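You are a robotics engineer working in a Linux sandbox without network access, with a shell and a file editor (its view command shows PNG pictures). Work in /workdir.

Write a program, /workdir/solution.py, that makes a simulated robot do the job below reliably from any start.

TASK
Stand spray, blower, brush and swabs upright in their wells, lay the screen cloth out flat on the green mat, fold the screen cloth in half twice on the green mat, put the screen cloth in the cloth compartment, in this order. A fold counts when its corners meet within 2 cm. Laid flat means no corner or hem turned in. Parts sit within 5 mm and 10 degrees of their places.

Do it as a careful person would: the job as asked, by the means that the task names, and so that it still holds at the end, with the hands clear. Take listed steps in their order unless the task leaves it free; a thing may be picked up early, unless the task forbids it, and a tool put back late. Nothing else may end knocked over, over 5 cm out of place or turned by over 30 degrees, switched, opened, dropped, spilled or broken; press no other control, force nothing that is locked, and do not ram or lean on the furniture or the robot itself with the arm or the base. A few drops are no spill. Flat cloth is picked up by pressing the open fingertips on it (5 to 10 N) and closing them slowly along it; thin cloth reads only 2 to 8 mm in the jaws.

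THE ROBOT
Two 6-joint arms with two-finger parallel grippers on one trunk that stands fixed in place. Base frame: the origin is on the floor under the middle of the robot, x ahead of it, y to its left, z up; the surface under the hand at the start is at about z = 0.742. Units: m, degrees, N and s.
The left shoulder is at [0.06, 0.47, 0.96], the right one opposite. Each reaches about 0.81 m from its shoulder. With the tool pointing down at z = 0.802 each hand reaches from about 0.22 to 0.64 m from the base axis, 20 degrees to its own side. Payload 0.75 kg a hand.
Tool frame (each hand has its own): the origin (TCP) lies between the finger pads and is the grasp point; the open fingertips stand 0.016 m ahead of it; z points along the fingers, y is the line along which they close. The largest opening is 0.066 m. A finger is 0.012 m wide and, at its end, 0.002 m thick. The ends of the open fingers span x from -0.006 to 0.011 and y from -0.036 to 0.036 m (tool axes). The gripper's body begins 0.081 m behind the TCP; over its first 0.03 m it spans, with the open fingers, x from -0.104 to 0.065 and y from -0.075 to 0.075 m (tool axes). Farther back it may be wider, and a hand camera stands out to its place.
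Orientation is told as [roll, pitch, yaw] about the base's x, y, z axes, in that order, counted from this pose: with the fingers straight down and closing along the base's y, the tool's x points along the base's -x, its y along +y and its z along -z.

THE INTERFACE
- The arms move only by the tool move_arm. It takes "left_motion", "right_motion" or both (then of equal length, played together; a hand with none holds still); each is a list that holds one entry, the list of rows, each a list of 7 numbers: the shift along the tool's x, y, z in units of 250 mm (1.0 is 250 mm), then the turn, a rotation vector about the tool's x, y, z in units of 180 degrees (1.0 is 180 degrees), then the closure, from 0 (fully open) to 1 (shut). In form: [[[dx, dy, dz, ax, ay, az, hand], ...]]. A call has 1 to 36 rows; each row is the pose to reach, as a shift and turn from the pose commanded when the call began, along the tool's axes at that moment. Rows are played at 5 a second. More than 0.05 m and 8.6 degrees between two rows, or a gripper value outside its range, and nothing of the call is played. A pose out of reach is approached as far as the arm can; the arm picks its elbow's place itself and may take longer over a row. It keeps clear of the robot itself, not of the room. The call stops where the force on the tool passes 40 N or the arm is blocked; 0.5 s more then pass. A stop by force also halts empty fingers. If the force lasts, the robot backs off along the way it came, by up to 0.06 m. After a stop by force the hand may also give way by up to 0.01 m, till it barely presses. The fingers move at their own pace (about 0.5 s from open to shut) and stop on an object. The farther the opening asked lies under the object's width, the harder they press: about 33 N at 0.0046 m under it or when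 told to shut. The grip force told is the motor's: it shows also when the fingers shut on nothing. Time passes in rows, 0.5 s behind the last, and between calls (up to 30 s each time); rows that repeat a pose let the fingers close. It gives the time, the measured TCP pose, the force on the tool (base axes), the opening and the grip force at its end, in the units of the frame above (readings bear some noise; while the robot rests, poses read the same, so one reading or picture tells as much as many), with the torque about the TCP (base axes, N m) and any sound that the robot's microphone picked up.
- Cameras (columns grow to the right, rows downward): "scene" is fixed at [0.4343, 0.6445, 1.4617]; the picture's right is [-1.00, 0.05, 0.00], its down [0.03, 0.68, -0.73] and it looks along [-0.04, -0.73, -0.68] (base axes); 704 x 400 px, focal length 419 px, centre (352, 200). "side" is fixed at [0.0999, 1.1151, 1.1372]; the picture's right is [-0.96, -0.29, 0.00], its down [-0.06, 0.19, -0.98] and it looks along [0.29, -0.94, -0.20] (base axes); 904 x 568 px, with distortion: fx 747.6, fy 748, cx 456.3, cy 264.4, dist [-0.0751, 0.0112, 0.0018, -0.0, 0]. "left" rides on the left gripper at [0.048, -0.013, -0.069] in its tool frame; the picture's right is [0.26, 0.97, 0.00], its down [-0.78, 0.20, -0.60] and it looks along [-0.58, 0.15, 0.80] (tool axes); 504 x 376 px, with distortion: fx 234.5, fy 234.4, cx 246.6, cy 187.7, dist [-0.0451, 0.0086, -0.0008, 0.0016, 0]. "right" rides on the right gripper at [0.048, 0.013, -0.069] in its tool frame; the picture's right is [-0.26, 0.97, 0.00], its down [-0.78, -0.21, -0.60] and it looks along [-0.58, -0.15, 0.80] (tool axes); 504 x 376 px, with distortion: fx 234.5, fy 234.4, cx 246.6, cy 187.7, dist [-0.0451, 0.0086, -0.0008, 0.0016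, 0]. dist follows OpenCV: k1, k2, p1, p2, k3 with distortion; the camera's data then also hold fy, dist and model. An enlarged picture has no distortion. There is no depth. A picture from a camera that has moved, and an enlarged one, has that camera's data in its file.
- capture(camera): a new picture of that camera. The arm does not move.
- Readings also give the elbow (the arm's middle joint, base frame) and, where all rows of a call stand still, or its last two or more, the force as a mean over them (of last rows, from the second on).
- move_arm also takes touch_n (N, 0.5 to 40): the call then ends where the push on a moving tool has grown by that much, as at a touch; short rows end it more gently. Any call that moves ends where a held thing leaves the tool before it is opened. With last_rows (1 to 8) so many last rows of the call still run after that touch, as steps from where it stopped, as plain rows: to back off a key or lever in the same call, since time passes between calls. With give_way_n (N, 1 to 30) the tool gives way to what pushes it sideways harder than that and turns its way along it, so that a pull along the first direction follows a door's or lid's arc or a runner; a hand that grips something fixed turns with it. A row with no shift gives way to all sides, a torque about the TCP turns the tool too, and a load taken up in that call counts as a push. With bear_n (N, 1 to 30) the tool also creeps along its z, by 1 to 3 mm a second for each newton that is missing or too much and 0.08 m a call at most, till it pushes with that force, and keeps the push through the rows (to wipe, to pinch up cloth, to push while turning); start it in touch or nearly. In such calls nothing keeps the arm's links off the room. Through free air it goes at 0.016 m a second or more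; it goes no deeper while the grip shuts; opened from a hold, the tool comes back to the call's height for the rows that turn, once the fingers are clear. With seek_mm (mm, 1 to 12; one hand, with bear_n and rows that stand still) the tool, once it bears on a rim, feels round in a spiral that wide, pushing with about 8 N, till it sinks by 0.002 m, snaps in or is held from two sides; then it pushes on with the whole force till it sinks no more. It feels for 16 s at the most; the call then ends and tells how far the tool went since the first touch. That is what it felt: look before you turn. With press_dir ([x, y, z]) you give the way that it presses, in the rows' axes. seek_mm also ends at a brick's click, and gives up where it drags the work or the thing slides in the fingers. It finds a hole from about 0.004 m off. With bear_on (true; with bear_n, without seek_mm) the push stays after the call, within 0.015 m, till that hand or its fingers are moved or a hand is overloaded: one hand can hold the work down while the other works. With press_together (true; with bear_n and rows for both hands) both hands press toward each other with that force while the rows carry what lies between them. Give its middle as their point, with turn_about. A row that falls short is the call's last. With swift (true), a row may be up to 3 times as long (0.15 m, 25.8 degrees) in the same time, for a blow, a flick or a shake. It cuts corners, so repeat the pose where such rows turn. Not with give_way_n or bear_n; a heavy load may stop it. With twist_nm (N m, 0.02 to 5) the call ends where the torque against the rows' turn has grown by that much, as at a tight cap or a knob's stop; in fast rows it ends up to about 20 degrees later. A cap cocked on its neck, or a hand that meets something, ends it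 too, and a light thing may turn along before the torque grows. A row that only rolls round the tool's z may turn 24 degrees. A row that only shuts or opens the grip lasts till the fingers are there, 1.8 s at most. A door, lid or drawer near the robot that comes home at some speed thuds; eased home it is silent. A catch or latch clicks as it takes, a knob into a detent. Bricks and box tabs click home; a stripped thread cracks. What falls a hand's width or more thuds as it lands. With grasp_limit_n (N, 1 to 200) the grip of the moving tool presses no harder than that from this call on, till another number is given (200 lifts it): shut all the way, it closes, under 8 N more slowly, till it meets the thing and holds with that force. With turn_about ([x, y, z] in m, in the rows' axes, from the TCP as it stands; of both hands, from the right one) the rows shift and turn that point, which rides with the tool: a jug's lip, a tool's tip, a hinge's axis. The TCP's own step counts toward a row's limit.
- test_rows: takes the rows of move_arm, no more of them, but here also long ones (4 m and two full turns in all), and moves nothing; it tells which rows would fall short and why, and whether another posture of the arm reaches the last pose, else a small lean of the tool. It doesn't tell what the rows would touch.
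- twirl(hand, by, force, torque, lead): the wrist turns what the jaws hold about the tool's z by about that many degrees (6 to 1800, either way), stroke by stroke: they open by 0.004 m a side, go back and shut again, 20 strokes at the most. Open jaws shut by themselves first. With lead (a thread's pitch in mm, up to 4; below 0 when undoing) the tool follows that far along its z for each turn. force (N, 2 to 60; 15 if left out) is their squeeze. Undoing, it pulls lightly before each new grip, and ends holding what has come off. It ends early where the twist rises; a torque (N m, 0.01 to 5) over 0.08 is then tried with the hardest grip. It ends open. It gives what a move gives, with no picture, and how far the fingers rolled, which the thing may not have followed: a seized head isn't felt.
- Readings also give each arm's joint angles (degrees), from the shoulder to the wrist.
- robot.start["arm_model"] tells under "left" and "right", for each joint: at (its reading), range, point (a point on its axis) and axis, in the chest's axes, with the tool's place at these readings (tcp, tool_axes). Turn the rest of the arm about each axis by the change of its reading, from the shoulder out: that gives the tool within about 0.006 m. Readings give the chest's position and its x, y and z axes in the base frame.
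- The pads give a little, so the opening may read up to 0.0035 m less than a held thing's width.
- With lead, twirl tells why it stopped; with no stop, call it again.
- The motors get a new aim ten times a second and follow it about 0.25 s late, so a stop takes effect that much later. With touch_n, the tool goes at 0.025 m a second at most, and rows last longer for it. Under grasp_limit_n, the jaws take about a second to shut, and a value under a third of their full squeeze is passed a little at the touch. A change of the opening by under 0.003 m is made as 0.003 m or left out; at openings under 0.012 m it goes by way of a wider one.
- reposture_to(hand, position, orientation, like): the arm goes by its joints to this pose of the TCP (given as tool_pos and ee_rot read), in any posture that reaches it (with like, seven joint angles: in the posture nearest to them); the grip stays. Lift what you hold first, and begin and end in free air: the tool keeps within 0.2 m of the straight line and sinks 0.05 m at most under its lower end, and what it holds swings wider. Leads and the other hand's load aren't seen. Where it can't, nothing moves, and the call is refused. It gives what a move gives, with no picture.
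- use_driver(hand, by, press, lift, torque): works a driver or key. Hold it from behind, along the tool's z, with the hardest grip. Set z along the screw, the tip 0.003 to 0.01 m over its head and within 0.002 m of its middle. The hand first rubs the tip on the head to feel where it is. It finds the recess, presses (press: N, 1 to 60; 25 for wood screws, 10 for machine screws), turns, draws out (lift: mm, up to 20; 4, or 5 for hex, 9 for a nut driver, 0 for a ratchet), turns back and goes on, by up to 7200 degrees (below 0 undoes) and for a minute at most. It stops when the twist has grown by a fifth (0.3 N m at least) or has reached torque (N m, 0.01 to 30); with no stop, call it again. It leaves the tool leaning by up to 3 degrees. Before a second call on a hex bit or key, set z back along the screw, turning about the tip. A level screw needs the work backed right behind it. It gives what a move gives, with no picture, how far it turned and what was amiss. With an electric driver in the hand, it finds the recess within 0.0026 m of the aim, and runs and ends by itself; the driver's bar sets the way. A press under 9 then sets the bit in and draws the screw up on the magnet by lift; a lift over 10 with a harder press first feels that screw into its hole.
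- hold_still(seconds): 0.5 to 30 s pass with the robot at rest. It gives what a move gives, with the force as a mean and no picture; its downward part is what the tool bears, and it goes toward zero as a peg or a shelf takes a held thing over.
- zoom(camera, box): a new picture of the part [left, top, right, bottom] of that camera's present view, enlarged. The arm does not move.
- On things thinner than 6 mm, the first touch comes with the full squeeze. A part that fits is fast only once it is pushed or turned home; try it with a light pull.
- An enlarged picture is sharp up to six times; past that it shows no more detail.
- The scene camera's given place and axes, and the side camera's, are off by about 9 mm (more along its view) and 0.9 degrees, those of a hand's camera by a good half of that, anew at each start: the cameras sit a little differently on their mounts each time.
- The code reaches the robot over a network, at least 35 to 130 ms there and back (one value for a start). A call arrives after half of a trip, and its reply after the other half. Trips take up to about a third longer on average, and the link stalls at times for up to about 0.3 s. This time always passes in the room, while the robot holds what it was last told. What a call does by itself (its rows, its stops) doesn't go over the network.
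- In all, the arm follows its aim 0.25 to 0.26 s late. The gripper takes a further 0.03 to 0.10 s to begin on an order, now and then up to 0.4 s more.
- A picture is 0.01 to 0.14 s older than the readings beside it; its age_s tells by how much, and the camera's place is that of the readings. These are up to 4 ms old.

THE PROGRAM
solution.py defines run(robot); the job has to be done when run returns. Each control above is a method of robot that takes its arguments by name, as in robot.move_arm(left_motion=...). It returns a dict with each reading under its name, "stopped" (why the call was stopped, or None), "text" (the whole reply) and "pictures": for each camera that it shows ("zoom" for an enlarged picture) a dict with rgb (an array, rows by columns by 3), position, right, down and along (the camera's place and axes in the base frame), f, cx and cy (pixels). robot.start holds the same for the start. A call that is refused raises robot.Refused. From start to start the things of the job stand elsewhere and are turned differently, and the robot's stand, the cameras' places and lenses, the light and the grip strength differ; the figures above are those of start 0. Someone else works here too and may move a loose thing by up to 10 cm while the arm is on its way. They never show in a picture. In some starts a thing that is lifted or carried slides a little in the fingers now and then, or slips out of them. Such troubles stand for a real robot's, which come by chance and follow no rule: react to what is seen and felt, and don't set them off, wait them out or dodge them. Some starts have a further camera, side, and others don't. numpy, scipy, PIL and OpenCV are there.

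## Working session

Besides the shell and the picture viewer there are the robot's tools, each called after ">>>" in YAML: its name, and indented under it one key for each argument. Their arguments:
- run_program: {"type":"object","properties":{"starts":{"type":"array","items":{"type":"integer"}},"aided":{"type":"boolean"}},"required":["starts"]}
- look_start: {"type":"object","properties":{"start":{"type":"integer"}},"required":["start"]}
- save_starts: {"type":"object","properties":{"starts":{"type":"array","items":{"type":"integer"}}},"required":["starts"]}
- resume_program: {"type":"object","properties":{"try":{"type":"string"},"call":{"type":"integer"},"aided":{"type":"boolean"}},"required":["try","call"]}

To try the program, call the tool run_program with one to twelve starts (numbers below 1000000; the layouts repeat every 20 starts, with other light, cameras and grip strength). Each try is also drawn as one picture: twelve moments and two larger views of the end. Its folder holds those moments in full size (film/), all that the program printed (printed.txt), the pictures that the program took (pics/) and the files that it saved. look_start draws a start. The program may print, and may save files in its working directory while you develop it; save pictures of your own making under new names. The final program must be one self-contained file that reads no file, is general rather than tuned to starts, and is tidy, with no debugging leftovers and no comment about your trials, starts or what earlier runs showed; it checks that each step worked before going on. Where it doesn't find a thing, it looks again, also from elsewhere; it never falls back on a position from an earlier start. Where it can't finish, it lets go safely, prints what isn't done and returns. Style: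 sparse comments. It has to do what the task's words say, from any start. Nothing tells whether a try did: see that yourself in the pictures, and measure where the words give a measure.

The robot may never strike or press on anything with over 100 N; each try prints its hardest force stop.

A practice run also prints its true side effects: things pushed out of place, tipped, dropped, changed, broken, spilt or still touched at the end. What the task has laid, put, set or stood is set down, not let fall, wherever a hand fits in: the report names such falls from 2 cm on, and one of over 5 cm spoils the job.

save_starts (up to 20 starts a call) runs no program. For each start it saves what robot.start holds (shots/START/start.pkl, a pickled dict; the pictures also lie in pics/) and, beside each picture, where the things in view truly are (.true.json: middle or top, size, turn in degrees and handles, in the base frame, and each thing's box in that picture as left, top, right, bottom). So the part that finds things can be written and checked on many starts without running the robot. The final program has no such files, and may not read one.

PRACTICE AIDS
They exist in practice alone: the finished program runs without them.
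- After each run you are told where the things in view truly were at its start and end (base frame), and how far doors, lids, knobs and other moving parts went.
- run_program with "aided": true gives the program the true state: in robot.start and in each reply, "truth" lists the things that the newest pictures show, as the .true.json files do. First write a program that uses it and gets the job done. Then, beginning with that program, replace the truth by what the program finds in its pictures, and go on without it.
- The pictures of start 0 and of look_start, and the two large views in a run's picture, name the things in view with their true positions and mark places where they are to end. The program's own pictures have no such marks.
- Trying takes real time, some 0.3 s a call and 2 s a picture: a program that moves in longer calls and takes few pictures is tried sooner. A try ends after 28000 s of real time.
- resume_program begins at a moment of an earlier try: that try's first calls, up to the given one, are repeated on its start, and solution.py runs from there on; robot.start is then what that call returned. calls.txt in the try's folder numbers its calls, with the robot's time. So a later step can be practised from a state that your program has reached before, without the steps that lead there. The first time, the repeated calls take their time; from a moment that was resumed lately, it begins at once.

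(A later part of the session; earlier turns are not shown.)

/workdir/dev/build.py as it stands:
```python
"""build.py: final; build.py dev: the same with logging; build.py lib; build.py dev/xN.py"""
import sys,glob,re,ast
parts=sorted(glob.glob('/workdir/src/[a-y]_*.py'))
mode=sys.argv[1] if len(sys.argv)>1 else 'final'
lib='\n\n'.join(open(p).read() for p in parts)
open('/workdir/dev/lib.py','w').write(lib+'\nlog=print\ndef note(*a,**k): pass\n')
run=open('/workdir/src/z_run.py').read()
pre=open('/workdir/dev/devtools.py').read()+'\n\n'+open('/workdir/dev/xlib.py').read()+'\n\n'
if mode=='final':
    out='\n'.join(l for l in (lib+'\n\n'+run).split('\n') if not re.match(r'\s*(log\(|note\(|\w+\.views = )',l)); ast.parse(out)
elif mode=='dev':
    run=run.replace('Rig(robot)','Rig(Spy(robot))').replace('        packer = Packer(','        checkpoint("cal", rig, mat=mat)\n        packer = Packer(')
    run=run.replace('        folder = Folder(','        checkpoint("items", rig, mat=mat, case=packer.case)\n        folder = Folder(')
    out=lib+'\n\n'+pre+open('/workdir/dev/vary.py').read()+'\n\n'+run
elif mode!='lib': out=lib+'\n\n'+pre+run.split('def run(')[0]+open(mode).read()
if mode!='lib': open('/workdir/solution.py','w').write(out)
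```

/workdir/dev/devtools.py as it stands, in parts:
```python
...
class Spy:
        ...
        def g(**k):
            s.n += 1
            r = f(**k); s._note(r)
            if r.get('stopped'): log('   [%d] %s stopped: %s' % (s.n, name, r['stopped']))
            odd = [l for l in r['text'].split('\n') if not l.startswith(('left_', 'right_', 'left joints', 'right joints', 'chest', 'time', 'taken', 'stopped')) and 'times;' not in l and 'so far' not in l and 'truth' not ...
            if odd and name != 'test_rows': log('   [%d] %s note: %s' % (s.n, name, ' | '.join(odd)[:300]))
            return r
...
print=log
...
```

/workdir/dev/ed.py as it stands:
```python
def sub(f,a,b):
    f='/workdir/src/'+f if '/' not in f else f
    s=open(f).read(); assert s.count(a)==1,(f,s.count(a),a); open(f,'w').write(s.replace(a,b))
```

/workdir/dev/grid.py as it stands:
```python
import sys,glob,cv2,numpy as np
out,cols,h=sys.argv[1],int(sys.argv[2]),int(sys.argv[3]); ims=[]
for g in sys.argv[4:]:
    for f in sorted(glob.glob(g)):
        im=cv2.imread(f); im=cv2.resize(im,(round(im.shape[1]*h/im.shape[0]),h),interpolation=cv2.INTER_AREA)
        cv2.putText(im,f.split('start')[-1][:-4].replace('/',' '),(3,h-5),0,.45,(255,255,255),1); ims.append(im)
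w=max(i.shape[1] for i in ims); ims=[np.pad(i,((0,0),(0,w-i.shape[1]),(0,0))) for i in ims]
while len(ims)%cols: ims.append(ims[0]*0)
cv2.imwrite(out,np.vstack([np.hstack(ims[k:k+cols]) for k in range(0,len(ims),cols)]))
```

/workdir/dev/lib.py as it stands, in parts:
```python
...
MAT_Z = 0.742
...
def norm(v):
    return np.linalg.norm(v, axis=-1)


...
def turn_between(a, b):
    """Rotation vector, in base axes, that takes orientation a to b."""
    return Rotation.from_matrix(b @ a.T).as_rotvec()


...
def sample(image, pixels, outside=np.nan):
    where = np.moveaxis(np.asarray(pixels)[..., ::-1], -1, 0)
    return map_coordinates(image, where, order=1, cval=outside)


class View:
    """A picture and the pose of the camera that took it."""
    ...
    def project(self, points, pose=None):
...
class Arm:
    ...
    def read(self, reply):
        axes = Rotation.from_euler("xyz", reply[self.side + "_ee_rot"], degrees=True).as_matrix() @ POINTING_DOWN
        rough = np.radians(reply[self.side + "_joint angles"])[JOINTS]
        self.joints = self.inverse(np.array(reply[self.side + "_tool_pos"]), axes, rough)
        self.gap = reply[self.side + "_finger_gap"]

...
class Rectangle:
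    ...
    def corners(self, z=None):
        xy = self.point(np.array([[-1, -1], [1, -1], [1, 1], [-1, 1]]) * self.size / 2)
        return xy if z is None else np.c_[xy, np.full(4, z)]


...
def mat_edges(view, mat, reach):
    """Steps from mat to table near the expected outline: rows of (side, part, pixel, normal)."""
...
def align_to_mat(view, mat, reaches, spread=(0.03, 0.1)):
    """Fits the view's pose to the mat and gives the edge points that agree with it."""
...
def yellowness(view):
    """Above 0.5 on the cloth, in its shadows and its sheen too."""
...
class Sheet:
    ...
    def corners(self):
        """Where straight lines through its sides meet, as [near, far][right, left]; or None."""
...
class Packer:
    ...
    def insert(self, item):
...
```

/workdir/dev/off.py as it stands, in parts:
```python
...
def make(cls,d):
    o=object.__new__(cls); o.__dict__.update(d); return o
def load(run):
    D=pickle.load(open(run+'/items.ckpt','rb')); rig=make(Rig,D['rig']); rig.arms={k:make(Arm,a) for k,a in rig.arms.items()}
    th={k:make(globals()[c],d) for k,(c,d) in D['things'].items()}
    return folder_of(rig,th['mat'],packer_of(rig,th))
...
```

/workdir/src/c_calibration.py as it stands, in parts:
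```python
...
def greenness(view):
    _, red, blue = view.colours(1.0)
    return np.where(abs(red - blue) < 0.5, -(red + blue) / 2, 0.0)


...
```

View /tmp/g.png

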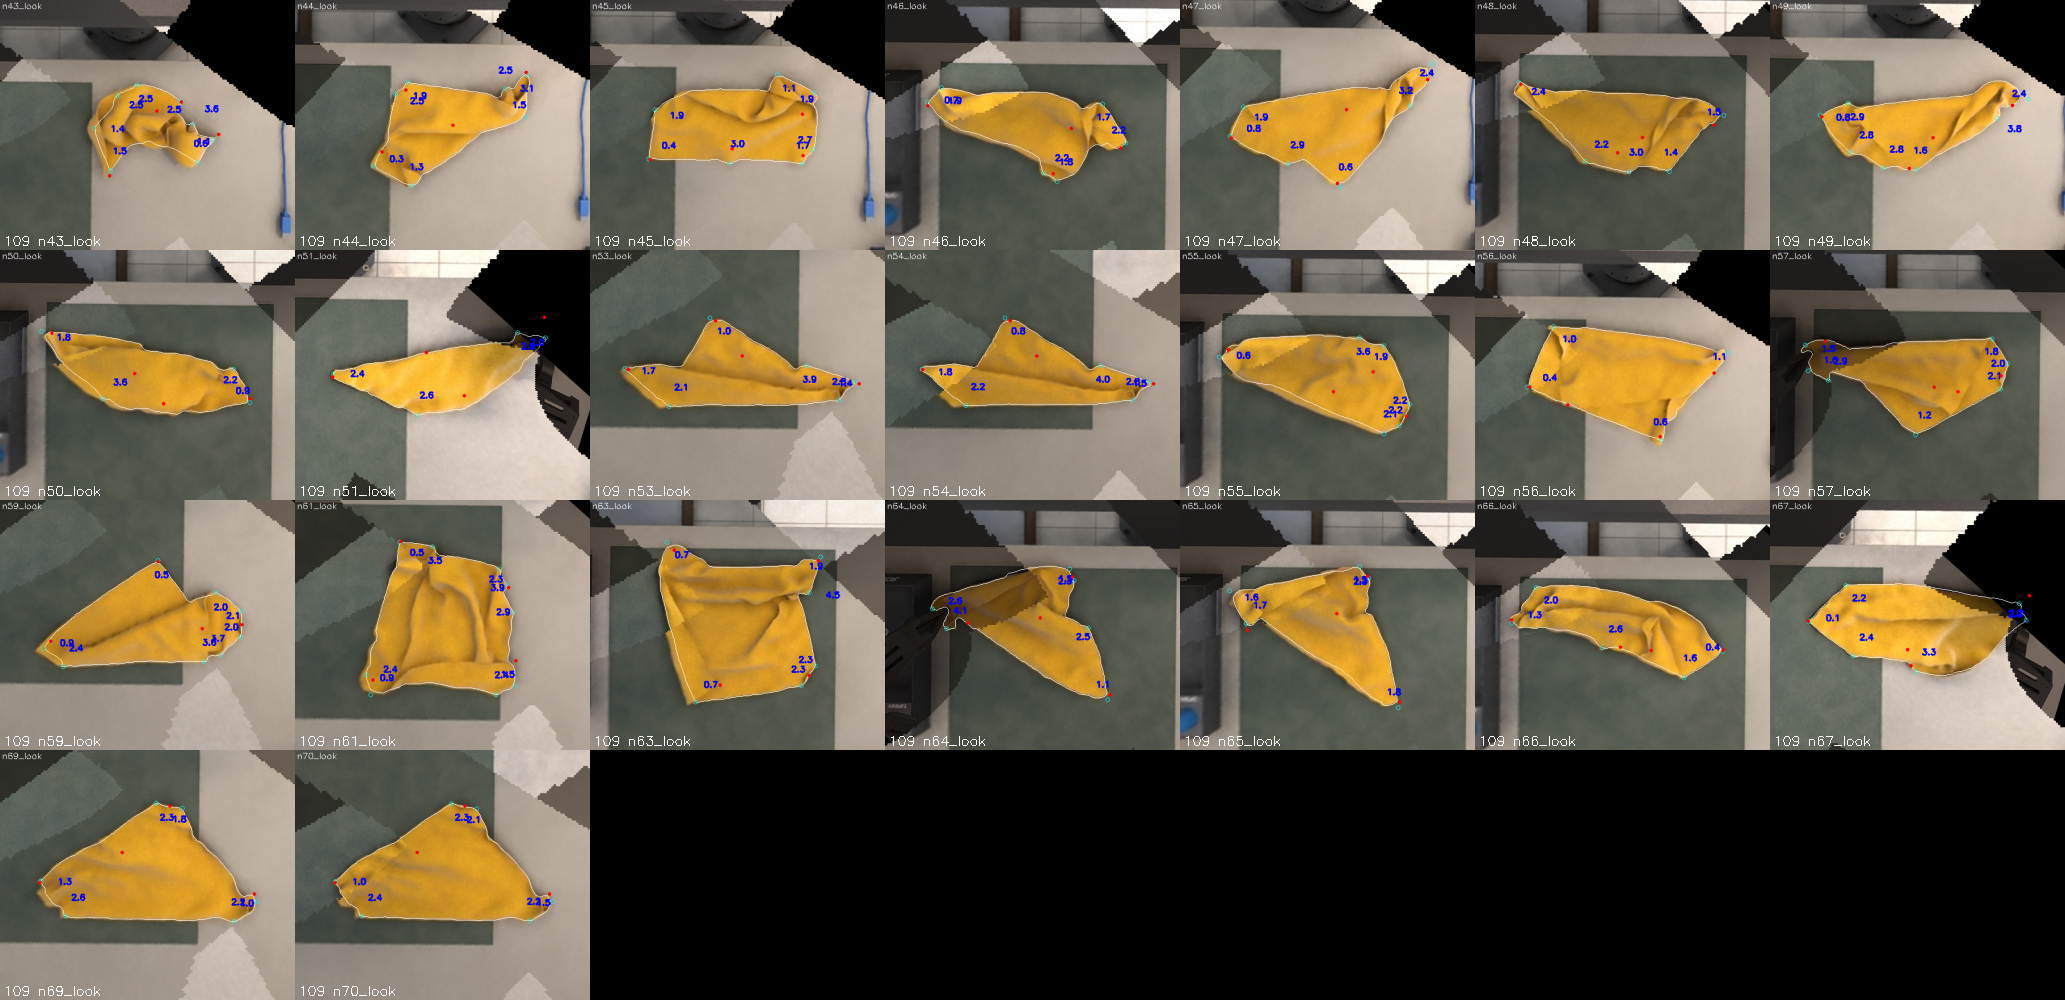

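```bash
cd /workdir; for r in 082 083; do python3 dev/sm.py runs/${r}_* | grep -v "^   n" | cut -c1-330; done; python3 dev/grid.py /tmp/g.png 7 250 runs/120_start114/*look.png
```

```text
84 .19 D p7.2 .35 D p2 .42 W340 p2 .73 p2/2 
85 .2 D p2 .43 D p2 .45 D p3 .4 W367 p2 .6 p2/2 
86 .23 D p4.6 .37 D p2 .54 W356 p2 .53 p2/2 .83 p2/2 
87 .26 D p2 .57 W358 p2 .53 p2/2 .83 p2/2 
88 .2 D p2 .35 D p3.1 .37 D p2 .34 W358 p2 .46 p2/2 
89 .23 D p2 .28 D p2 .29 D p2 .32 D p3 .37 W313 p2 .5 p2/2 
90 .2 D p3.4 .34 W279 .35 W285 .36 D p3.6 .36 W338 p2 .82 p2/2 
91 .27 D p2 .46 W336 p2 .61 p2/3 
92 .2 D p9.1 .33 W339 p3 .51 p2/2 
93 LOST:check_grip LOST:step LOST:step LOST:step LOST:step LOST:step LOST:step LOST:step LOST:step LOST:step LOST:step LOST:step Stopped: the blower co
94 .23 D p3.1 .49 D p2 .43 W341 p0 p2 .64 p2/2 
95 .2 D p3.9 .36 D p2 .53 W364 p2 .53 p2/3 
tart100 .21 D p3.5 .35 D p2 .49 W368 p2 .55 p2/0 p3.0 .42 D p2 .5 W354 p2 .59 p2/2 .81 p3.0/2.2 
tart101 .23 D p2 .48 D p2 .51 D p2 .51 W349 p2 .64 .64 D p2 .48 W371 p2 .62 p2/2 .75 p2/2 .68 D p2 .39 W360 LOST:pinch>approach .4 D p3 .44 W353 p3 .57 p2/2 .72 p2/2 .84 p2/2 .84 NEAR p2/2 LOST:lay_by_best>set_flat .59 p2/2 .8 p2/2 Stopped: the cloth cou
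tart102 .22 D p2 .31 W323 p2 .51 p2/2 LOST:hang_and_lay>carry .54 D p9.5 .38 W324 p2 .59 p2/2 
tart103 .19 D LOST:approach>shift_in .19 D LOST:approach>shift_in .19 D p2 .69 D p2 .51 W343 p2 .59 p2.3/9.9 
tart104 .19 D p2 .3 D p3 .43 D p4.3 .38 D p3 .35 W308 .4 D p5.0 .45 D p4.0 .42 D p3.6 .45 D p10.8 .46 W324 p2 .55 p2/2 .83 p2/2 .69 p2/2 .81 D p3 .37 D p2 .37 W339 p2 .52 p2/2 Stopped: the cloth cou
tart105 .22 D p2 .49 D p2 .43 W349 p2 .64 p2/2 
tart106 .23 D p2 .46 D p2 .41 W331 p2 .52 p2/2 .85 p2/2 
tart107 .26 D p3 .34 D p2 .49 W363 p2 .56 p2.3/3.0 
96 .26 D p2 .36 D p2 .43 W349 p2 .68 p2/2 
97 .18 D p2 .47 W338 p3 .46 p2/2 
98 .21 D p2 .46 D p2 .39 D p2 .4 W347 p2 .58 p2/2 .84 p2/2 
99 .19 D p2 .3 D p6.3 .36 W343 p2 LOST:hang_and_lay>carry .47 D p2 .49 D p2 .55 W346 p2 .71 NEAR p2/2 
```

View /tmp/g.png

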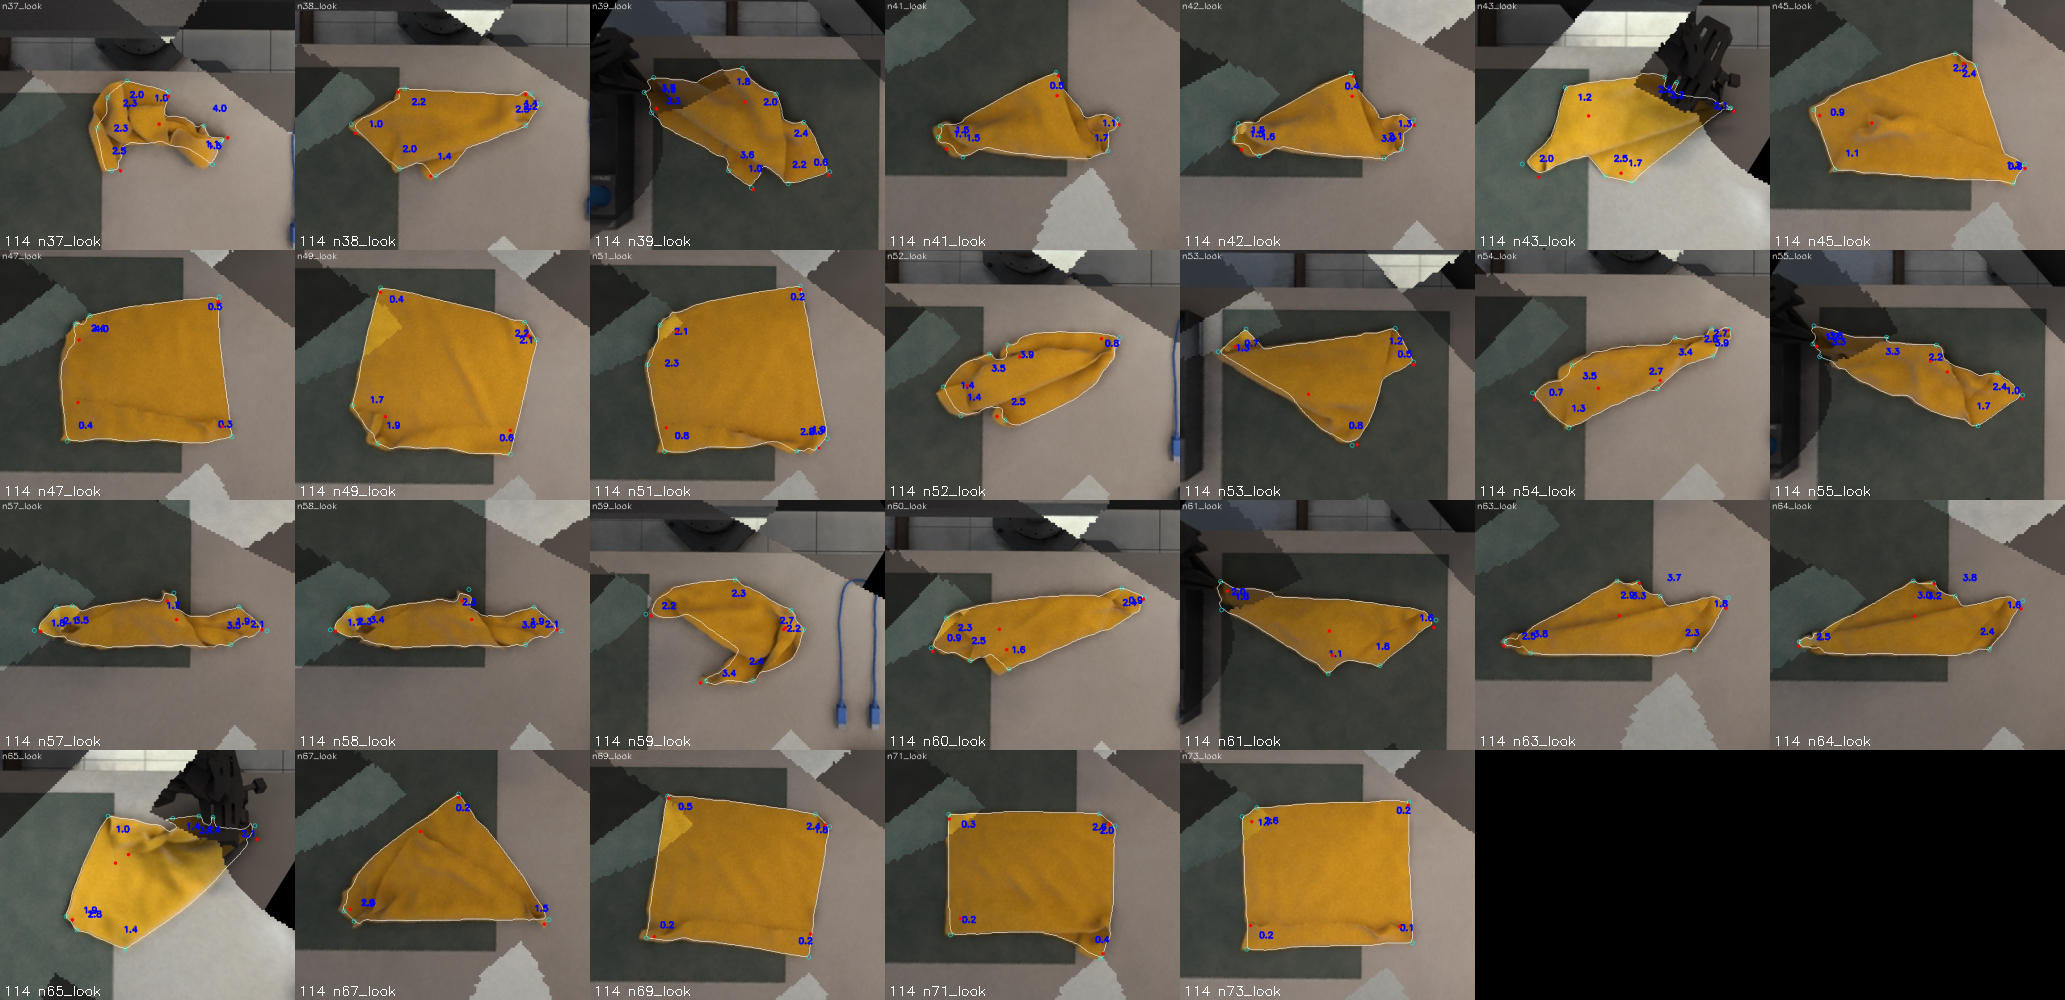

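```bash
cd /workdir; cat dev/off.py; cat src/c_calibration.py | sed -n 95,189p; cat runs/120_start119/pics/066_scene.json | head -c 600
```

```text
"""offline helpers: a Folder with no robot, from a run's checkpoint and stored looks"""
import sys,pickle,time,glob
sys.path.insert(0,'/workdir/dev')
src=open('/workdir/dev/lib.py').read()+'\n'+open('/workdir/dev/xlib.py').read()
exec(src); np.set_printoptions(linewidth=200, suppress=True, precision=3)
def make(cls,d):
    o=object.__new__(cls); o.__dict__.update(d); return o
def load(run):
    D=pickle.load(open(run+'/items.ckpt','rb')); rig=make(Rig,D['rig']); rig.arms={k:make(Arm,a) for k,a in rig.arms.items()}
    th={k:make(globals()[c],d) for k,(c,d) in D['things'].items()}
    return folder_of(rig,th['mat'],packer_of(rig,th))
def sheet_of(f):
    vs,t=pickle.load(open(f,'rb')); vs=[make(View,v) for v in vs]; s=sheet_in(vs,CLOTH_Z); s.views=vs; return s,t

def align_to_mat(view, mat, reaches, spread=(0.03, 0.1)):
    """Fits the view's pose to the mat and gives the edge points that agree with it."""
    position, axes = view.position, view.axes
    change, edges = np.zeros(6), np.zeros((0, 6))
    for reach in reaches:
        edges = mat_edges(view, mat, reach)
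        if len(edges) < 12:
            return edges[:0]

        def misses(x):
            return np.r_[edge_misses(view, mat, edges, (position + x[:3], rotation(x[3:]) @ axes)),
                         x / np.repeat(spread, 3)]
        change = least_squares(misses, change, loss="soft_l1", f_scale=0.5).x
        view.position, view.axes = position + change[:3], rotation(change[3:]) @ axes
    return edges[abs(edge_misses(view, mat, edges, (view.position, view.axes))) < 1.0]


def adjust(rig, mat, views):
    """Fits both arms' error terms and the mat to all edge points at once."""
    count = len(ERROR_MEAN)
    first = np.r_[mat.centre, mat.yaw, mat.size]
    spread = np.r_[ERROR_SPREAD, ERROR_SPREAD, 0.03, 0.03, 3.0, 0.0001, 0.0001]
    mean = np.r_[ERROR_MEAN, ERROR_MEAN, first[:3], MAT_SIZE]
    torques = [rig.arms[view.camera].torques(view.joints) for view in views]

    def unpack(x):
        x = mean + x * spread
        return {"left": x[:count], "right": x[count:2 * count]}, Rectangle(x[-5:-3], x[-3], x[-2:])

    def pose_of(view, load, errors):
        arm = rig.arms[view.camera]
        return arm.camera(arm.true_pose(view.joints, errors[view.camera], load), errors[view.camera])

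    def misses(x):
        errors, guess = unpack(x)
        edge = np.concatenate([edge_misses(view, guess, view.edges, pose_of(view, load, errors))
                               for view, load in zip(views, torques)])
        return np.r_[0.8 * edge / (1 + (edge / 0.7) ** 2) ** 0.25, x]

    now = np.r_[rig.arms["left"].errors, rig.arms["right"].errors, first]
    fit = least_squares(misses, (now - mean) / spread, max_nfev=25)
    errors, mat = unpack(fit.x)
    for side in HANDS:
        rig.arms[side].errors = errors[side]
    for view, load in zip(views, torques):
        view.position, view.axes = pose_of(view, load, errors)
    return mat, float(np.median(abs(fit.fun[:-len(mean)])))


def find_mat(rig):
    mat = rough_mat(rig.look("scene"))
    for y in (-0.35, -0.1):
        if mat is None:
            rig.move(right=rig.vantage("right", np.array([0.46, y, MAT_Z]), 0.55))
            mat = rough_mat(rig.look("right"))
    if mat is None:
        raise GiveUp("the green mat was not found")
    return mat


def calibrate(rig):
    """Finds the mat, and on it the errors of both arms and of the scene camera."""
    rig.move(**{side: (at(arm.goal[0], max(arm.goal[0][2], 1.02)), arm.goal[1]) for side, arm in rig.arms.items()},
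             closures={side: 0.0 for side in HANDS})
    rig.park()
    mat, views = find_mat(rig), []
    for side, spots in SURVEY.items():
        arm = rig.arms[side]
        for dx, dy, z, lean, spin in spots:
            point = at(mat.centre + [dx, dy], z)
            pose = arm.reach(point, arm.outward(point) + spin, least=lean, most=55)
            if pose:
                rig.move(speed=0.22, **{side: pose})
                views.append(rig.look(side))
                views[-1].edges = align_to_mat(views[-1], mat, (50, 12, 3))
        rig.park(side)
    mat, _ = adjust(rig, mat, [view for view in views if len(view.edges)])
    for reach in (5, 2):
        for view in views:
            arm = rig.arms[view.camera]
            view.position, view.axes = arm.camera(arm.true_pose(view.joints))
            view.edges = mat_edges(view, mat, reach)
        mat, miss = adjust(rig, mat, [view for view in views if len(view.edges)])
    if miss > 0.8 or any(sum(len(v.edges) for v in views if v.camera == side) < 200 for side in HANDS):
        raise GiveUp("the arms could not be calibrated on the mat")
    for arm in rig.arms.values():
        arm.goal = arm.true_pose(arm.wanted)
    scene = rig.look("scene")
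    align_to_mat(scene, mat, (28, 8, 3))
    rig.scene = (scene.position, scene.axes)
    scene = rig.look_at("scene", mat.corners(MAT_Z))
    align_to_mat(scene, mat, (8, 3), spread=(0.01, 0.02))
    rig.scene = (scene.position, scene.axes)
    return mat
{"position": [0.5195, 1.0295, 1.4882], "right": [-0.9865, 0.1639, 0.0], "down": [0.0924, 0.5557, -0.8262], "along": [-0.1355, -0.8151, -0.5633], "f": 487.4, "cx": 352.0, "cy": 200.0, "age_s": 0.027}
```

```bash
cd /workdir; python3 dev/build.py lib; cat > /tmp/t1.py <<'E'
import sys,json; sys.path.insert(0,'/workdir/dev')
exec(open('/workdir/dev/off.py').read())
import os
for run in sorted(glob.glob('/workdir/runs/120_*')+glob.glob('/workdir/runs/083_*')):
    D=pickle.load(open(run+'/cal.ckpt','rb')); sc=D['rig']['scene']; v=View(D['start']['pictures']['scene'])
    T={t['name']:t for t in D['start']['truth']}
    out=[]
    for n in ('spray bottle','air blower','dust brush','swab tube'):
        if n in T:
            t=T[n]; p=np.array(t['centre']); 
            out.append(np.round(v.project(p,sc)-v.project(p),0).tolist())
    print(run[-8:],'pos',((sc[0]-v.told[0])*1000).round(),'rot',np.degrees(turn_between(v.told[1],sc[1])).round(2),out, v.told[0])
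E
python3 /tmp/t1.py; python3 - <<'E'
import pickle
D=pickle.load(open('/workdir/runs/120_start119/cal.ckpt','rb')); print(D['start']['truth'][:4])
E
sed -n 1,94p src/c_calibration.py
```

```text
start100 pos [-3.  4. -2.] rot [0.5  0.2  0.02] [[-3.0, -7.0], [-3.0, -7.0], [-3.0, -7.0], [-3.0, -7.0]] [0.491 1.022 1.498]
start101 pos [13. 12. 16.] rot [-0.67  0.34 -0.37] [[4.0, 2.0], [5.0, 4.0], [3.0, 4.0], [5.0, 3.0]] [0.503 0.624 1.463]
start102 pos [  8. -11.  -2.] rot [-0.17 -0.53  0.17] [[10.0, 4.0], [10.0, 4.0], [10.0, 3.0], [10.0, 4.0]] [0.552 0.837 1.719]
start103 pos [15. -7. -2.] rot [-1.29 -0.67  0.22] [[15.0, 15.0], [14.0, 14.0], [13.0, 13.0], [14.0, 15.0]] [0.427 0.956 1.624]
start104 pos [-0. 15. 11.] rot [0.14 0.23 0.16] [[1.0, -5.0], [2.0, -5.0], [1.0, -4.0], [2.0, -7.0]] [0.339 0.769 1.788]
start105 pos [-10.  -1.  -7.] rot [ 0.22 -0.4   0.18] [[-1.0, -3.0], [-1.0, -3.0], [-0.0, -3.0], [-1.0, -3.0]] [0.368 0.765 1.797]
start106 pos [-13.  10.   5.] rot [ 0.   -0.45  0.16] [[-6.0, -3.0], [-4.0, -2.0], [-5.0, -2.0], [-5.0, -2.0]] [0.581 0.549 1.446]
start107 pos [-1.  2. -7.] rot [ 1.31 -0.05  0.23] [[11.0, -10.0], [9.0, -10.0], [8.0, -9.0], [9.0, -9.0]] [-0.232  0.427  1.369]
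_start96 pos [-5.  1. -5.] rot [ 0.24 -1.03 -0.25] [[4.0, 6.0], [4.0, 5.0], [4.0, 5.0], [5.0, 5.0]] [-0.247  0.451  1.851]
_start97 pos [-13.  -4.  -1.] rot [-0.68 -0.1   0.25] [[-7.0, 3.0], [-7.0, 3.0], [-7.0, 4.0], [-8.0, 3.0]] [-0.043  0.62   1.785]
_start98 pos [-16.   6.   4.] rot [ 0.27 -0.43  0.51] [[-6.0, -3.0], [-5.0, -2.0], [-4.0, -2.0], [-7.0, -2.0]] [0.614 0.686 1.361]
_start99 pos [-8. -3. -9.] rot [-0.87  0.11  0.09] [[1.0, 6.0], [0.0, 7.0], [1.0, 5.0], [0.0, 8.0]] [0.769 0.484 1.605]
start108 pos [11. -9.  6.] rot [ 0.04  0.11 -0.01] [[4.0, 5.0], [5.0, 5.0], [4.0, 4.0], [4.0, 4.0]] [0.359 0.93  1.72 ]
start109 pos [  8.  -1. -15.] rot [ 0.18 -0.06 -0.9 ] [[-7.0, -1.0], [-6.0, -2.0], [-5.0, -3.0], [-7.0, -2.0]] [-0.192  0.386  1.422]
start110 pos [-3.  6. -6.] rot [-1.09 -0.83 -0.19] [[3.0, 4.0], [3.0, 5.0], [3.0, 5.0], [3.0, 4.0]] [0.54  0.989 1.539]
start111 pos [ -5.  -2. -13.] rot [-0.54 -0.14 -0.26] [[3.0, 1.0], [2.0, 3.0], [2.0, 1.0], [3.0, 3.0]] [0.783 0.295 1.676]
start112 pos [-15.   3.   2.] rot [ 0.56 -0.08 -0.35] [[-9.0, -5.0], [-10.0, -5.0], [-9.0, -5.0], [-10.0, -6.0]] [0.501 0.929 1.625]
start113 pos [ 2. 11.  8.] rot [-0.53 -0.04  0.98] [[11.0, -0.0], [10.0, 2.0], [9.0, 3.0], [7.0, 2.0]] [0.314 0.748 1.366]
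start114 pos [ -5. -15.  -4.] rot [-0.21  0.61  0.55] [[-1.0, 10.0], [2.0, 13.0], [1.0, 10.0], [1.0, 10.0]] [0.706 0.523 1.541]
start115 pos [-13. -11.  11.] rot [ 0.51 -0.17 -0.28] [[1.0, 5.0], [-0.0, 5.0], [1.0, 5.0], [-0.0, 5.0]] [ 0.803 -0.448  1.799]
start116 pos [-2.  3.  1.] rot [ 0.1  -0.05  0.37] [[1.0, -2.0], [1.0, -1.0], [1.0, -1.0], [1.0, -1.0]] [0.631 0.908 1.622]
start117 pos [ -2. -13.  -9.] rot [-0.17 -0.64  0.05] [[-3.0, 5.0], [-3.0, 6.0], [-3.0, 6.0], [-4.0, 6.0]] [-0.119  0.507  1.805]
start118 pos [-22.  15.  -2.] rot [0.27 0.   0.57] [[-12.0, -6.0], [-10.0, -5.0], [-10.0, -5.0], [-12.0, -5.0]] [0.792 0.814 1.653]
start119 pos [-123.   42.   15.] rot [ 0.   -9.09  0.01] [[-5.0, -3.0], [-0.0, 3.0], [-6.0, -6.0], [2.0, 1.0]] [0.519 1.03  1.488]
[{'name': 'spray bottle', 'centre': [0.516, 0.181, 0.799], 'size': [0.034, 0.034, 0.118], 'yaw': 151.0, 'tilt': 0, 'foot_top_z': [0.74, 0.858]}, {'name': 'air blower', 'centre': [0.65, 0.25, 0.802], 'size': [0.046, 0.046, 0.125], 'yaw': -174.0, 'tilt': 0, 'foot_top_z': [0.74, 0.865]}, {'name': 'dust brush', 'centre': [0.444, 0.136, 0.795], 'size': [0.023, 0.023, 0.111], 'yaw': -90.0, 'tilt': 0, 'foot_top_z': [0.74, 0.851]}, {'name': 'swab tube', 'centre': [0.66, 0.358, 0.784], 'size': [0.028, 0.028, 0.088], 'yaw': 71.0, 'tilt': 0, 'foot_top_z': [0.74, 0.828]}]
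# ---------------------------------------------------------------- calibration on the mat

MAT_SIZE = (0.38, 0.40)
# Tool positions from the mat's middle, with lean and spin, from which the hand cameras see the mat.
SURVEY = {
    "right": [(-0.16, -0.36, 1.02, 0, 50), (-0.02, -0.33, 0.88, 15, 80), (0.08, -0.30, 0.95, -5, 100),
              (0.06, -0.16, 1.04, 0, 70), (-0.08, -0.20, 0.86, 5, 20), (-0.18, -0.14, 0.90, 25, -10),
              (-0.16, -0.02, 1.05, -20, -30), (-0.18, 0.10, 0.93, 5, -85), (-0.04, 0.10, 0.98, 30, -60),
              (-0.12, -0.06, 1.08, -10, 10)],
    "left": [(-0.12, 0.50, 1.00, -10, -65), (0.06, 0.46, 0.96, 10, -75), (0.18, 0.36, 0.97, 40, -95),
             (0.02, 0.30, 1.06, 0, -45), (-0.14, 0.32, 0.95, 5, -5), (-0.20, 0.18, 1.06, -10, 30),
             (-0.18, 0.08, 0.92, 30, 60), (-0.08, 0.08, 0.95, 45, 10), (0.02, 0.16, 0.94, 40, -45),
             (-0.12, 0.24, 1.08, -15, -15)],
}


class Rectangle:
    def __init__(self, centre, yaw, size):
        self.centre, self.yaw, self.size = np.array(centre, float), float(yaw), np.array(size, float)
        self.axes = np.array([towards(yaw), towards(yaw + 90)])

    @classmethod
    def around(cls, points):
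        centre, size, yaw = cv2.minAreaRect(np.float32(points) * 1000)
        swap = round((yaw - wrap(yaw, 90)) / 90) % 2
        return cls(np.array(centre) / 1000, wrap(yaw, 90), np.array(size[::-1] if swap else size) / 1000)

    def point(self, local):
        return self.centre + np.asarray(local) @ self.axes

    def local(self, xy):
        return (np.asarray(xy)[..., :2] - self.centre) @ self.axes.T

    def corners(self, z=None):
        xy = self.point(np.array([[-1, -1], [1, -1], [1, 1], [-1, 1]]) * self.size / 2)
        return xy if z is None else np.c_[xy, np.full(4, z)]


def greenness(view):
    _, red, blue = view.colours(1.0)
    return np.where(abs(red - blue) < 0.5, -(red + blue) / 2, 0.0)


def rough_mat(view):
    grid = Raster((0.15, -0.7), (0.9, 0.5), 0.004)
    green = gaussian_filter(grid.warp(view, greenness(view).clip(-0.05, 0.3), MAT_Z), 1.0)
    wide = cv2.blur(green, (55, 55))
    middle = grid.xy[np.unravel_index(wide.argmax(), grid.shape)]
    distance = abs(grid.xy - middle).max(2)
    inside, outside = np.median(green[distance < 0.12]), np.percentile(green[(distance > 0.24) & (distance < 0.32)], 60)
    parts = blobs(morph(green > (inside + outside) / 2, cv2.MORPH_OPEN, 13), 0.05 / grid.step ** 2)
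    if not parts or inside < outside + 0.06:
        return None
    mat = Rectangle.around(grid.xy[parts[0]])
    return mat if mat.size.min() > 0.3 and mat.size.max() < 0.5 else None


def mat_outline(mat, spots, position):
    """Points on the mat's outline, given as (side, part); near sides show their lower edge."""
    corners = mat.corners()
    side = spots[:, 0].astype(int)
    start, end = corners[side], corners[(side + 1) % 4]
    near = (left_of(end - start) * (position[:2] - start)).sum(1) < 0
    return np.c_[start + (end - start) * spots[:, 1:2], np.where(near, TABLE_Z, MAT_Z)]


def mat_edges(view, mat, reach):
    """Steps from mat to table near the expected outline: rows of (side, part, pixel, normal)."""
    spots = np.array(list(itertools.product(range(4), np.linspace(0.03, 0.97, 40))))
    points = mat_outline(mat, spots, view.position)
    pixels = view.project(points)
    normals = left_of(unit(view.project(mat_outline(mat, spots + [0, 0.002], view.position)) - pixels))
    offsets = np.arange(-reach - 6, reach + 6.1, 0.5)
    lines = pixels[:, None] + offsets[:, None] * normals[:, None]
    light, green = sample(view.rgb.mean(2), lines), sample(greenness(view), lines)
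    k = np.arange(12, len(offsets) - 12)
    inner, outer = k[:, None] - np.arange(6, 13), k[:, None] + np.arange(6, 13)
    dark, bright = light[:, inner].mean(2), light[:, outer].mean(2)
    fits = ((bright > 1.35 * dark) & (green[:, inner].mean(2) > green[:, outer].mean(2) + 0.06)
            & (green[:, outer].mean(2) < 0.07) & (abs(light[:, k + 6] - light[:, k + 12]) < 0.25 * (bright - dark)))
    step = np.where(fits, light[:, k + 2] - light[:, k - 2], 0)
    found = []
    for i in np.flatnonzero(step.max(1) > 6):
        best = k[step[i].argmax()]
        weight = np.diff(light[i, best - 5:best + 6]).clip(0) ** 2
        offset = weight @ (offsets[best - 5:best + 5] + 0.25) / weight.sum()
        found.append(np.r_[spots[i], pixels[i] + offset * normals[i], normals[i]])
    return np.array(found).reshape(-1, 6)


def edge_misses(view, mat, edges, pose):
    pixels = view.project(mat_outline(mat, edges, pose[0]), pose)
    return ((pixels - edges[:, 2:4]) * edges[:, 4:6]).sum(1)
```

```bash
cd /workdir; cat > /tmp/t2.py <<'E'
import sys,json; sys.path.insert(0,'/workdir/dev')
exec(open('/workdir/dev/off.py').read())
def pic(f):
    j=json.load(open(f[:-4]+'.json')); j['rgb']=cv2.imread(f)[...,::-1].copy(); return View(j)
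run='/workdir/runs/120_start119'
D=pickle.load(open(run+'/cal.ckpt','rb')); mat=make(Rectangle,D['things']['mat'][1])
v=pic(run+'/pics/059_scene.png'); ims=[]
for r in (28,8,3):
    e=mat_edges(v,mat,r); im=v.rgb.copy()
    for p in e[:,2:4]: cv2.circle(im,tuple(np.int32(p.round())),1,(255,0,0),-1)
    cv2.polylines(im,[v.project(mat.corners(MAT_Z)).round().astype(np.int32)],True,(0,255,255),1)
    ims.append(cv2.resize(im[100:300,180:460],None,fx=2,fy=2)); align_to_mat(v,mat,(r,)); print(len(e),np.bincount(e[:,0].astype(int)),v.position-v.told[0])
cv2.imwrite('/tmp/g.png',np.hstack(ims)[...,::-1])
E
python3 /tmp/t2.py
```

```text
95 [10 38 28 19] [-0.07   0.031  0.02 ]
94 [10 40 27 17] [-0.119  0.034  0.029]
88 [10 39 22 17] [-0.129  0.037  0.025]
```

View /tmp/g.png

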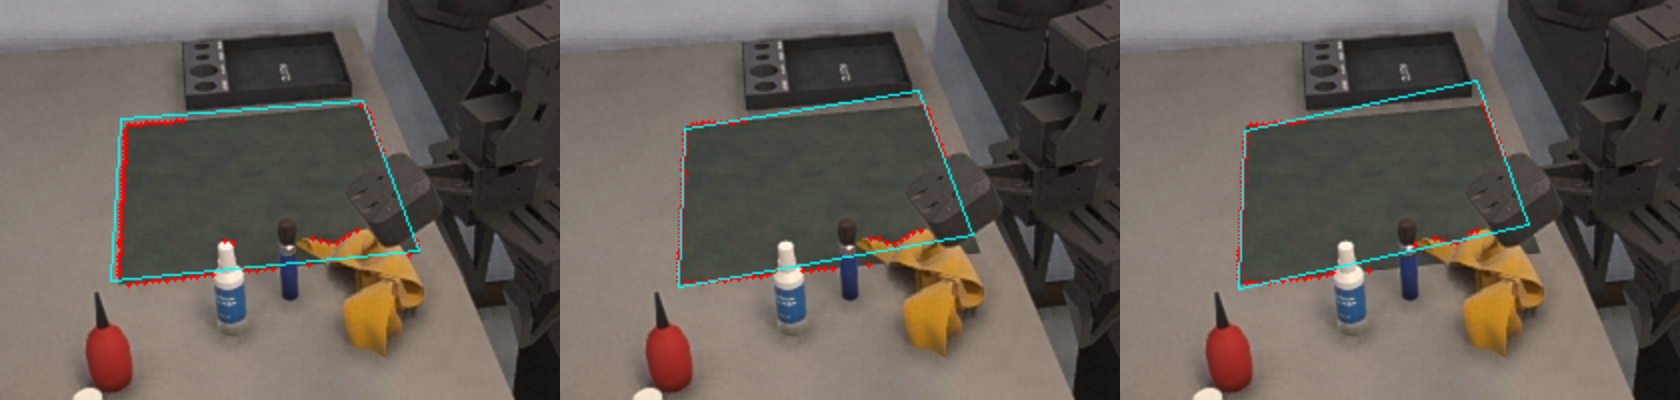

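```bash
cd /workdir; cat > /tmp/e3.py <<'E'
import sys; sys.path.insert(0,'/workdir/dev')
from ed import sub
sub('c_calibration.py','''    light, green = sample(view.rgb.mean(2), lines), sample(greenness(view), lines)
''','''    light, green, yellow = (sample(image, lines) for image in (view.rgb.mean(2), greenness(view), yellowness(view)))
''')
sub('c_calibration.py','''    step = np.where(fits, light''','''    step = np.where(fits & (yellow[:, outer].mean(2) < 0.4), light''')
sub('c_calibration.py','''    align_to_mat(scene, mat, (28, 8, 3))''','''    align_to_mat(scene, mat, (28, 8, 3), spread=(0.008, 0.012))''')
sub('c_calibration.py','''(8, 3), spread=(0.01, 0.02))''','''(8, 3), spread=(0.008, 0.012))''')
E
python3 /tmp/e3.py; python3 dev/build.py lib; cat > /tmp/t3.py <<'E'
import sys,json,os; sys.path.insert(0,'/workdir/dev')
exec(open('/workdir/dev/off.py').read())
def pic(f):
    j=json.load(open(f[:-4]+'.json')); j['rgb']=cv2.imread(f)[...,::-1].copy(); return View(j)
for run in sorted(glob.glob('/workdir/runs/120_*')+glob.glob('/workdir/runs/083_*')+glob.glob('/workdir/runs/082_*')):
    D=pickle.load(open(run+'/cal.ckpt','rb')); mat=make(Rectangle,D['things']['mat'][1]); sc=D['rig']['scene']
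    z=sorted(glob.glob(run+'/pics/*_zoom.png'))[0]; f=[g for g in sorted(glob.glob(run+'/pics/*_scene.png')) if g<z][-1]
    v=pic(f); e=align_to_mat(v,mat,(28,8,3),spread=(.008,.012)); w=pic(z); w.position,w.axes=v.position,v.axes; e2=align_to_mat(w,mat,(8,3),spread=(.008,.012))
    p=np.array([[.5,.2,.8],[.65,.35,.8],[.4,-.45,.75]])
    hands=[pic(g) for g in sorted(glob.glob(run+'/pics/0[0-5]*_[lr]*.png')) if '/000' not in g and g<f][::4]
    print(run[-8:],len(e),len(e2),'pos',((w.position-v.told[0])*1000).round(),'rot',np.degrees(turn_between(v.told[1],w.axes)).round(2),'vs old px',norm(v.project(p,(w.position,w.axes))-v.project(p,sc)).round(1),[len(align_to_mat(h,mat,(50,12,3))) for h in hands])
E
python3 /tmp/t3.py
```

```text
_start84 153 157 pos [ 6. 13. 15.] rot [ 0.42 -0.45  0.21] vs old px [0. 0. 0.] [97, 91, 49, 58, 121]
_start85 112 144 pos [-5.  5.  7.] rot [0.53 0.54 0.07] vs old px [0. 0. 0.] [84, 73, 44, 78, 85]
_start86 134 140 pos [-6. 11.  6.] rot [ 0.96  0.11 -0.1 ] vs old px [0. 0. 0.] [104, 66, 49, 57, 105]
_start87 135 136 pos [  1.  -7. -24.] rot [-0.36  0.14  1.61] vs old px [0. 0. 0.] [114, 120, 92, 86, 88, 117]
_start88 133 137 pos [ -3.   6. -10.] rot [ 0.3   0.34 -0.87] vs old px [0.1 0.1 0. ] [91, 76, 45, 50, 83]
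_start89 138 145 pos [-0.  5.  3.] rot [ 0.19 -0.63  0.27] vs old px [0. 0. 0.] [91, 93, 50, 75, 113]
_start90 101 121 pos [ 5. 30. 18.] rot [-0.33  0.46 -1.16] vs old px [0. 0. 0.] [98, 0, 35, 48, 67]
_start91 131 141 pos [-3. 12.  5.] rot [-0.16  0.48 -0.54] vs old px [0. 0. 0.] [87, 0, 37, 50, 78]
_start92 139 146 pos [ -8.   7. -11.] rot [-0.79 -0.14  0.89] vs old px [0. 0. 0.] [101, 84, 40, 59, 111]
_start93 89 105 pos [-2. 14. -0.] rot [ 0.22 -0.74  0.56] vs old px [0. 0. 0.] [88, 96, 49, 69, 113]
_start94 144 146 pos [-10.  -5.   2.] rot [ 1.09  0.78 -0.7 ] vs old px [0.1 0.1 0.1] [93, 67, 53, 56, 88]
_start95 140 147 pos [ 6. -4. 11.] rot [-0.84  0.37 -0.89] vs old px [0. 0. 0.] [112, 65, 45, 49, 91]
start100 91 117 pos [-3.  4. -2.] rot [0.5  0.2  0.02] vs old px [0. 0. 0.] [92, 81, 53, 55, 97]
start101 138 149 pos [13. 12. 16.] rot [-0.66  0.34 -0.37] vs old px [0. 0. 0.] [113, 65, 45, 62, 99]
start102 144 146 pos [  7. -11.  -2.] rot [-0.17 -0.54  0.17] vs old px [0. 0. 0.] [99, 83, 44, 71, 118]
start103 135 140 pos [15. -7. -2.] rot [-1.29 -0.68  0.22] vs old px [0. 0. 0.] [108, 88, 47, 56, 110]
start104 149 157 pos [-0. 15. 11.] rot [0.13 0.23 0.17] vs old px [0. 0. 0.] [97, 0, 43, 55, 113]
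start105 143 146 pos [-9. -1. -7.] rot [ 0.22 -0.39  0.17] vs old px [0. 0. 0.] [85, 82, 44, 64, 98]
start106 136 139 pos [-13.  10.   5.] rot [ 0.01 -0.43  0.16] vs old px [0. 0. 0.] [106, 80, 38, 61, 106]
start107 140 142 pos [-1.  2. -7.] rot [ 1.31 -0.04  0.22] vs old px [0. 0. 0.] [93, 64, 49, 45, 86]
_start96 154 160 pos [-5.  1. -4.] rot [ 0.25 -1.02 -0.25] vs old px [0. 0. 0.] [103, 87, 51, 65, 124]
_start97 135 139 pos [-12.  -5.  -1.] rot [-0.66 -0.08  0.25] vs old px [0. 0. 0.] [108, 66, 34, 53, 93]
_start98 134 143 pos [-16.   6.   4.] rot [ 0.27 -0.42  0.5 ] vs old px [0. 0. 0.] [95, 79, 45, 62, 103]
_start99 139 146 pos [-8. -3. -9.] rot [-0.86  0.1   0.09] vs old px [0. 0. 0.] [97, 73, 45, 65, 91]
start108 130 135 pos [11. -9.  6.] rot [ 0.03  0.1  -0.01] vs old px [0. 0. 0.] [104, 77, 45, 51, 106]
start109 133 139 pos [  8.  -1. -15.] rot [ 0.18 -0.06 -0.89] vs old px [0. 0. 0.] [96, 82, 41, 50, 92]
start110 82 118 pos [-3.  6. -6.] rot [-1.09 -0.83 -0.19] vs old px [0. 0. 0.] [104, 80, 37, 42, 89]
start111 136 143 pos [ -5.  -2. -13.] rot [-0.53 -0.14 -0.26] vs old px [0. 0. 0.] [92, 78, 41, 52, 93]
start112 138 146 pos [-15.   3.   2.] rot [ 0.56 -0.08 -0.35] vs old px [0. 0. 0.] [90, 83, 42, 67, 72]
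start113 72 80 pos [ 1. 10.  8.] rot [-0.51 -0.09  1.01] vs old px [0.2 0.3 0.1] [103, 115, 86, 81, 105, 111]
start114 134 143 pos [ -5. -15.  -4.] rot [-0.21  0.62  0.55] vs old px [0. 0. 0.] [109, 74, 47, 52, 95]
start115 150 151 pos [-13. -11.  11.] rot [ 0.49 -0.15 -0.28] vs old px [0. 0. 0.] [95, 66, 55, 43, 95]
start116 106 146 pos [-1.  3.  1.] rot [ 0.1  -0.03  0.36] vs old px [0. 0. 0.] [96, 85, 50, 64, 119]
start117 133 139 pos [ -1. -14.  -8.] rot [-0.15 -0.62  0.04] vs old px [0. 0. 0.] [108, 74, 37, 24, 110]
start118 140 143 pos [-21.  15.  -2.] rot [0.27 0.01 0.56] vs old px [0. 0. 0.] [83, 83, 47, 64, 92]
start119 87 121 pos [ 2. 18.  2.] rot [-0.57 -0.41 -0.07] vs old px [8.7 4.4 7.5] [97, 82, 45, 54, 104]
```

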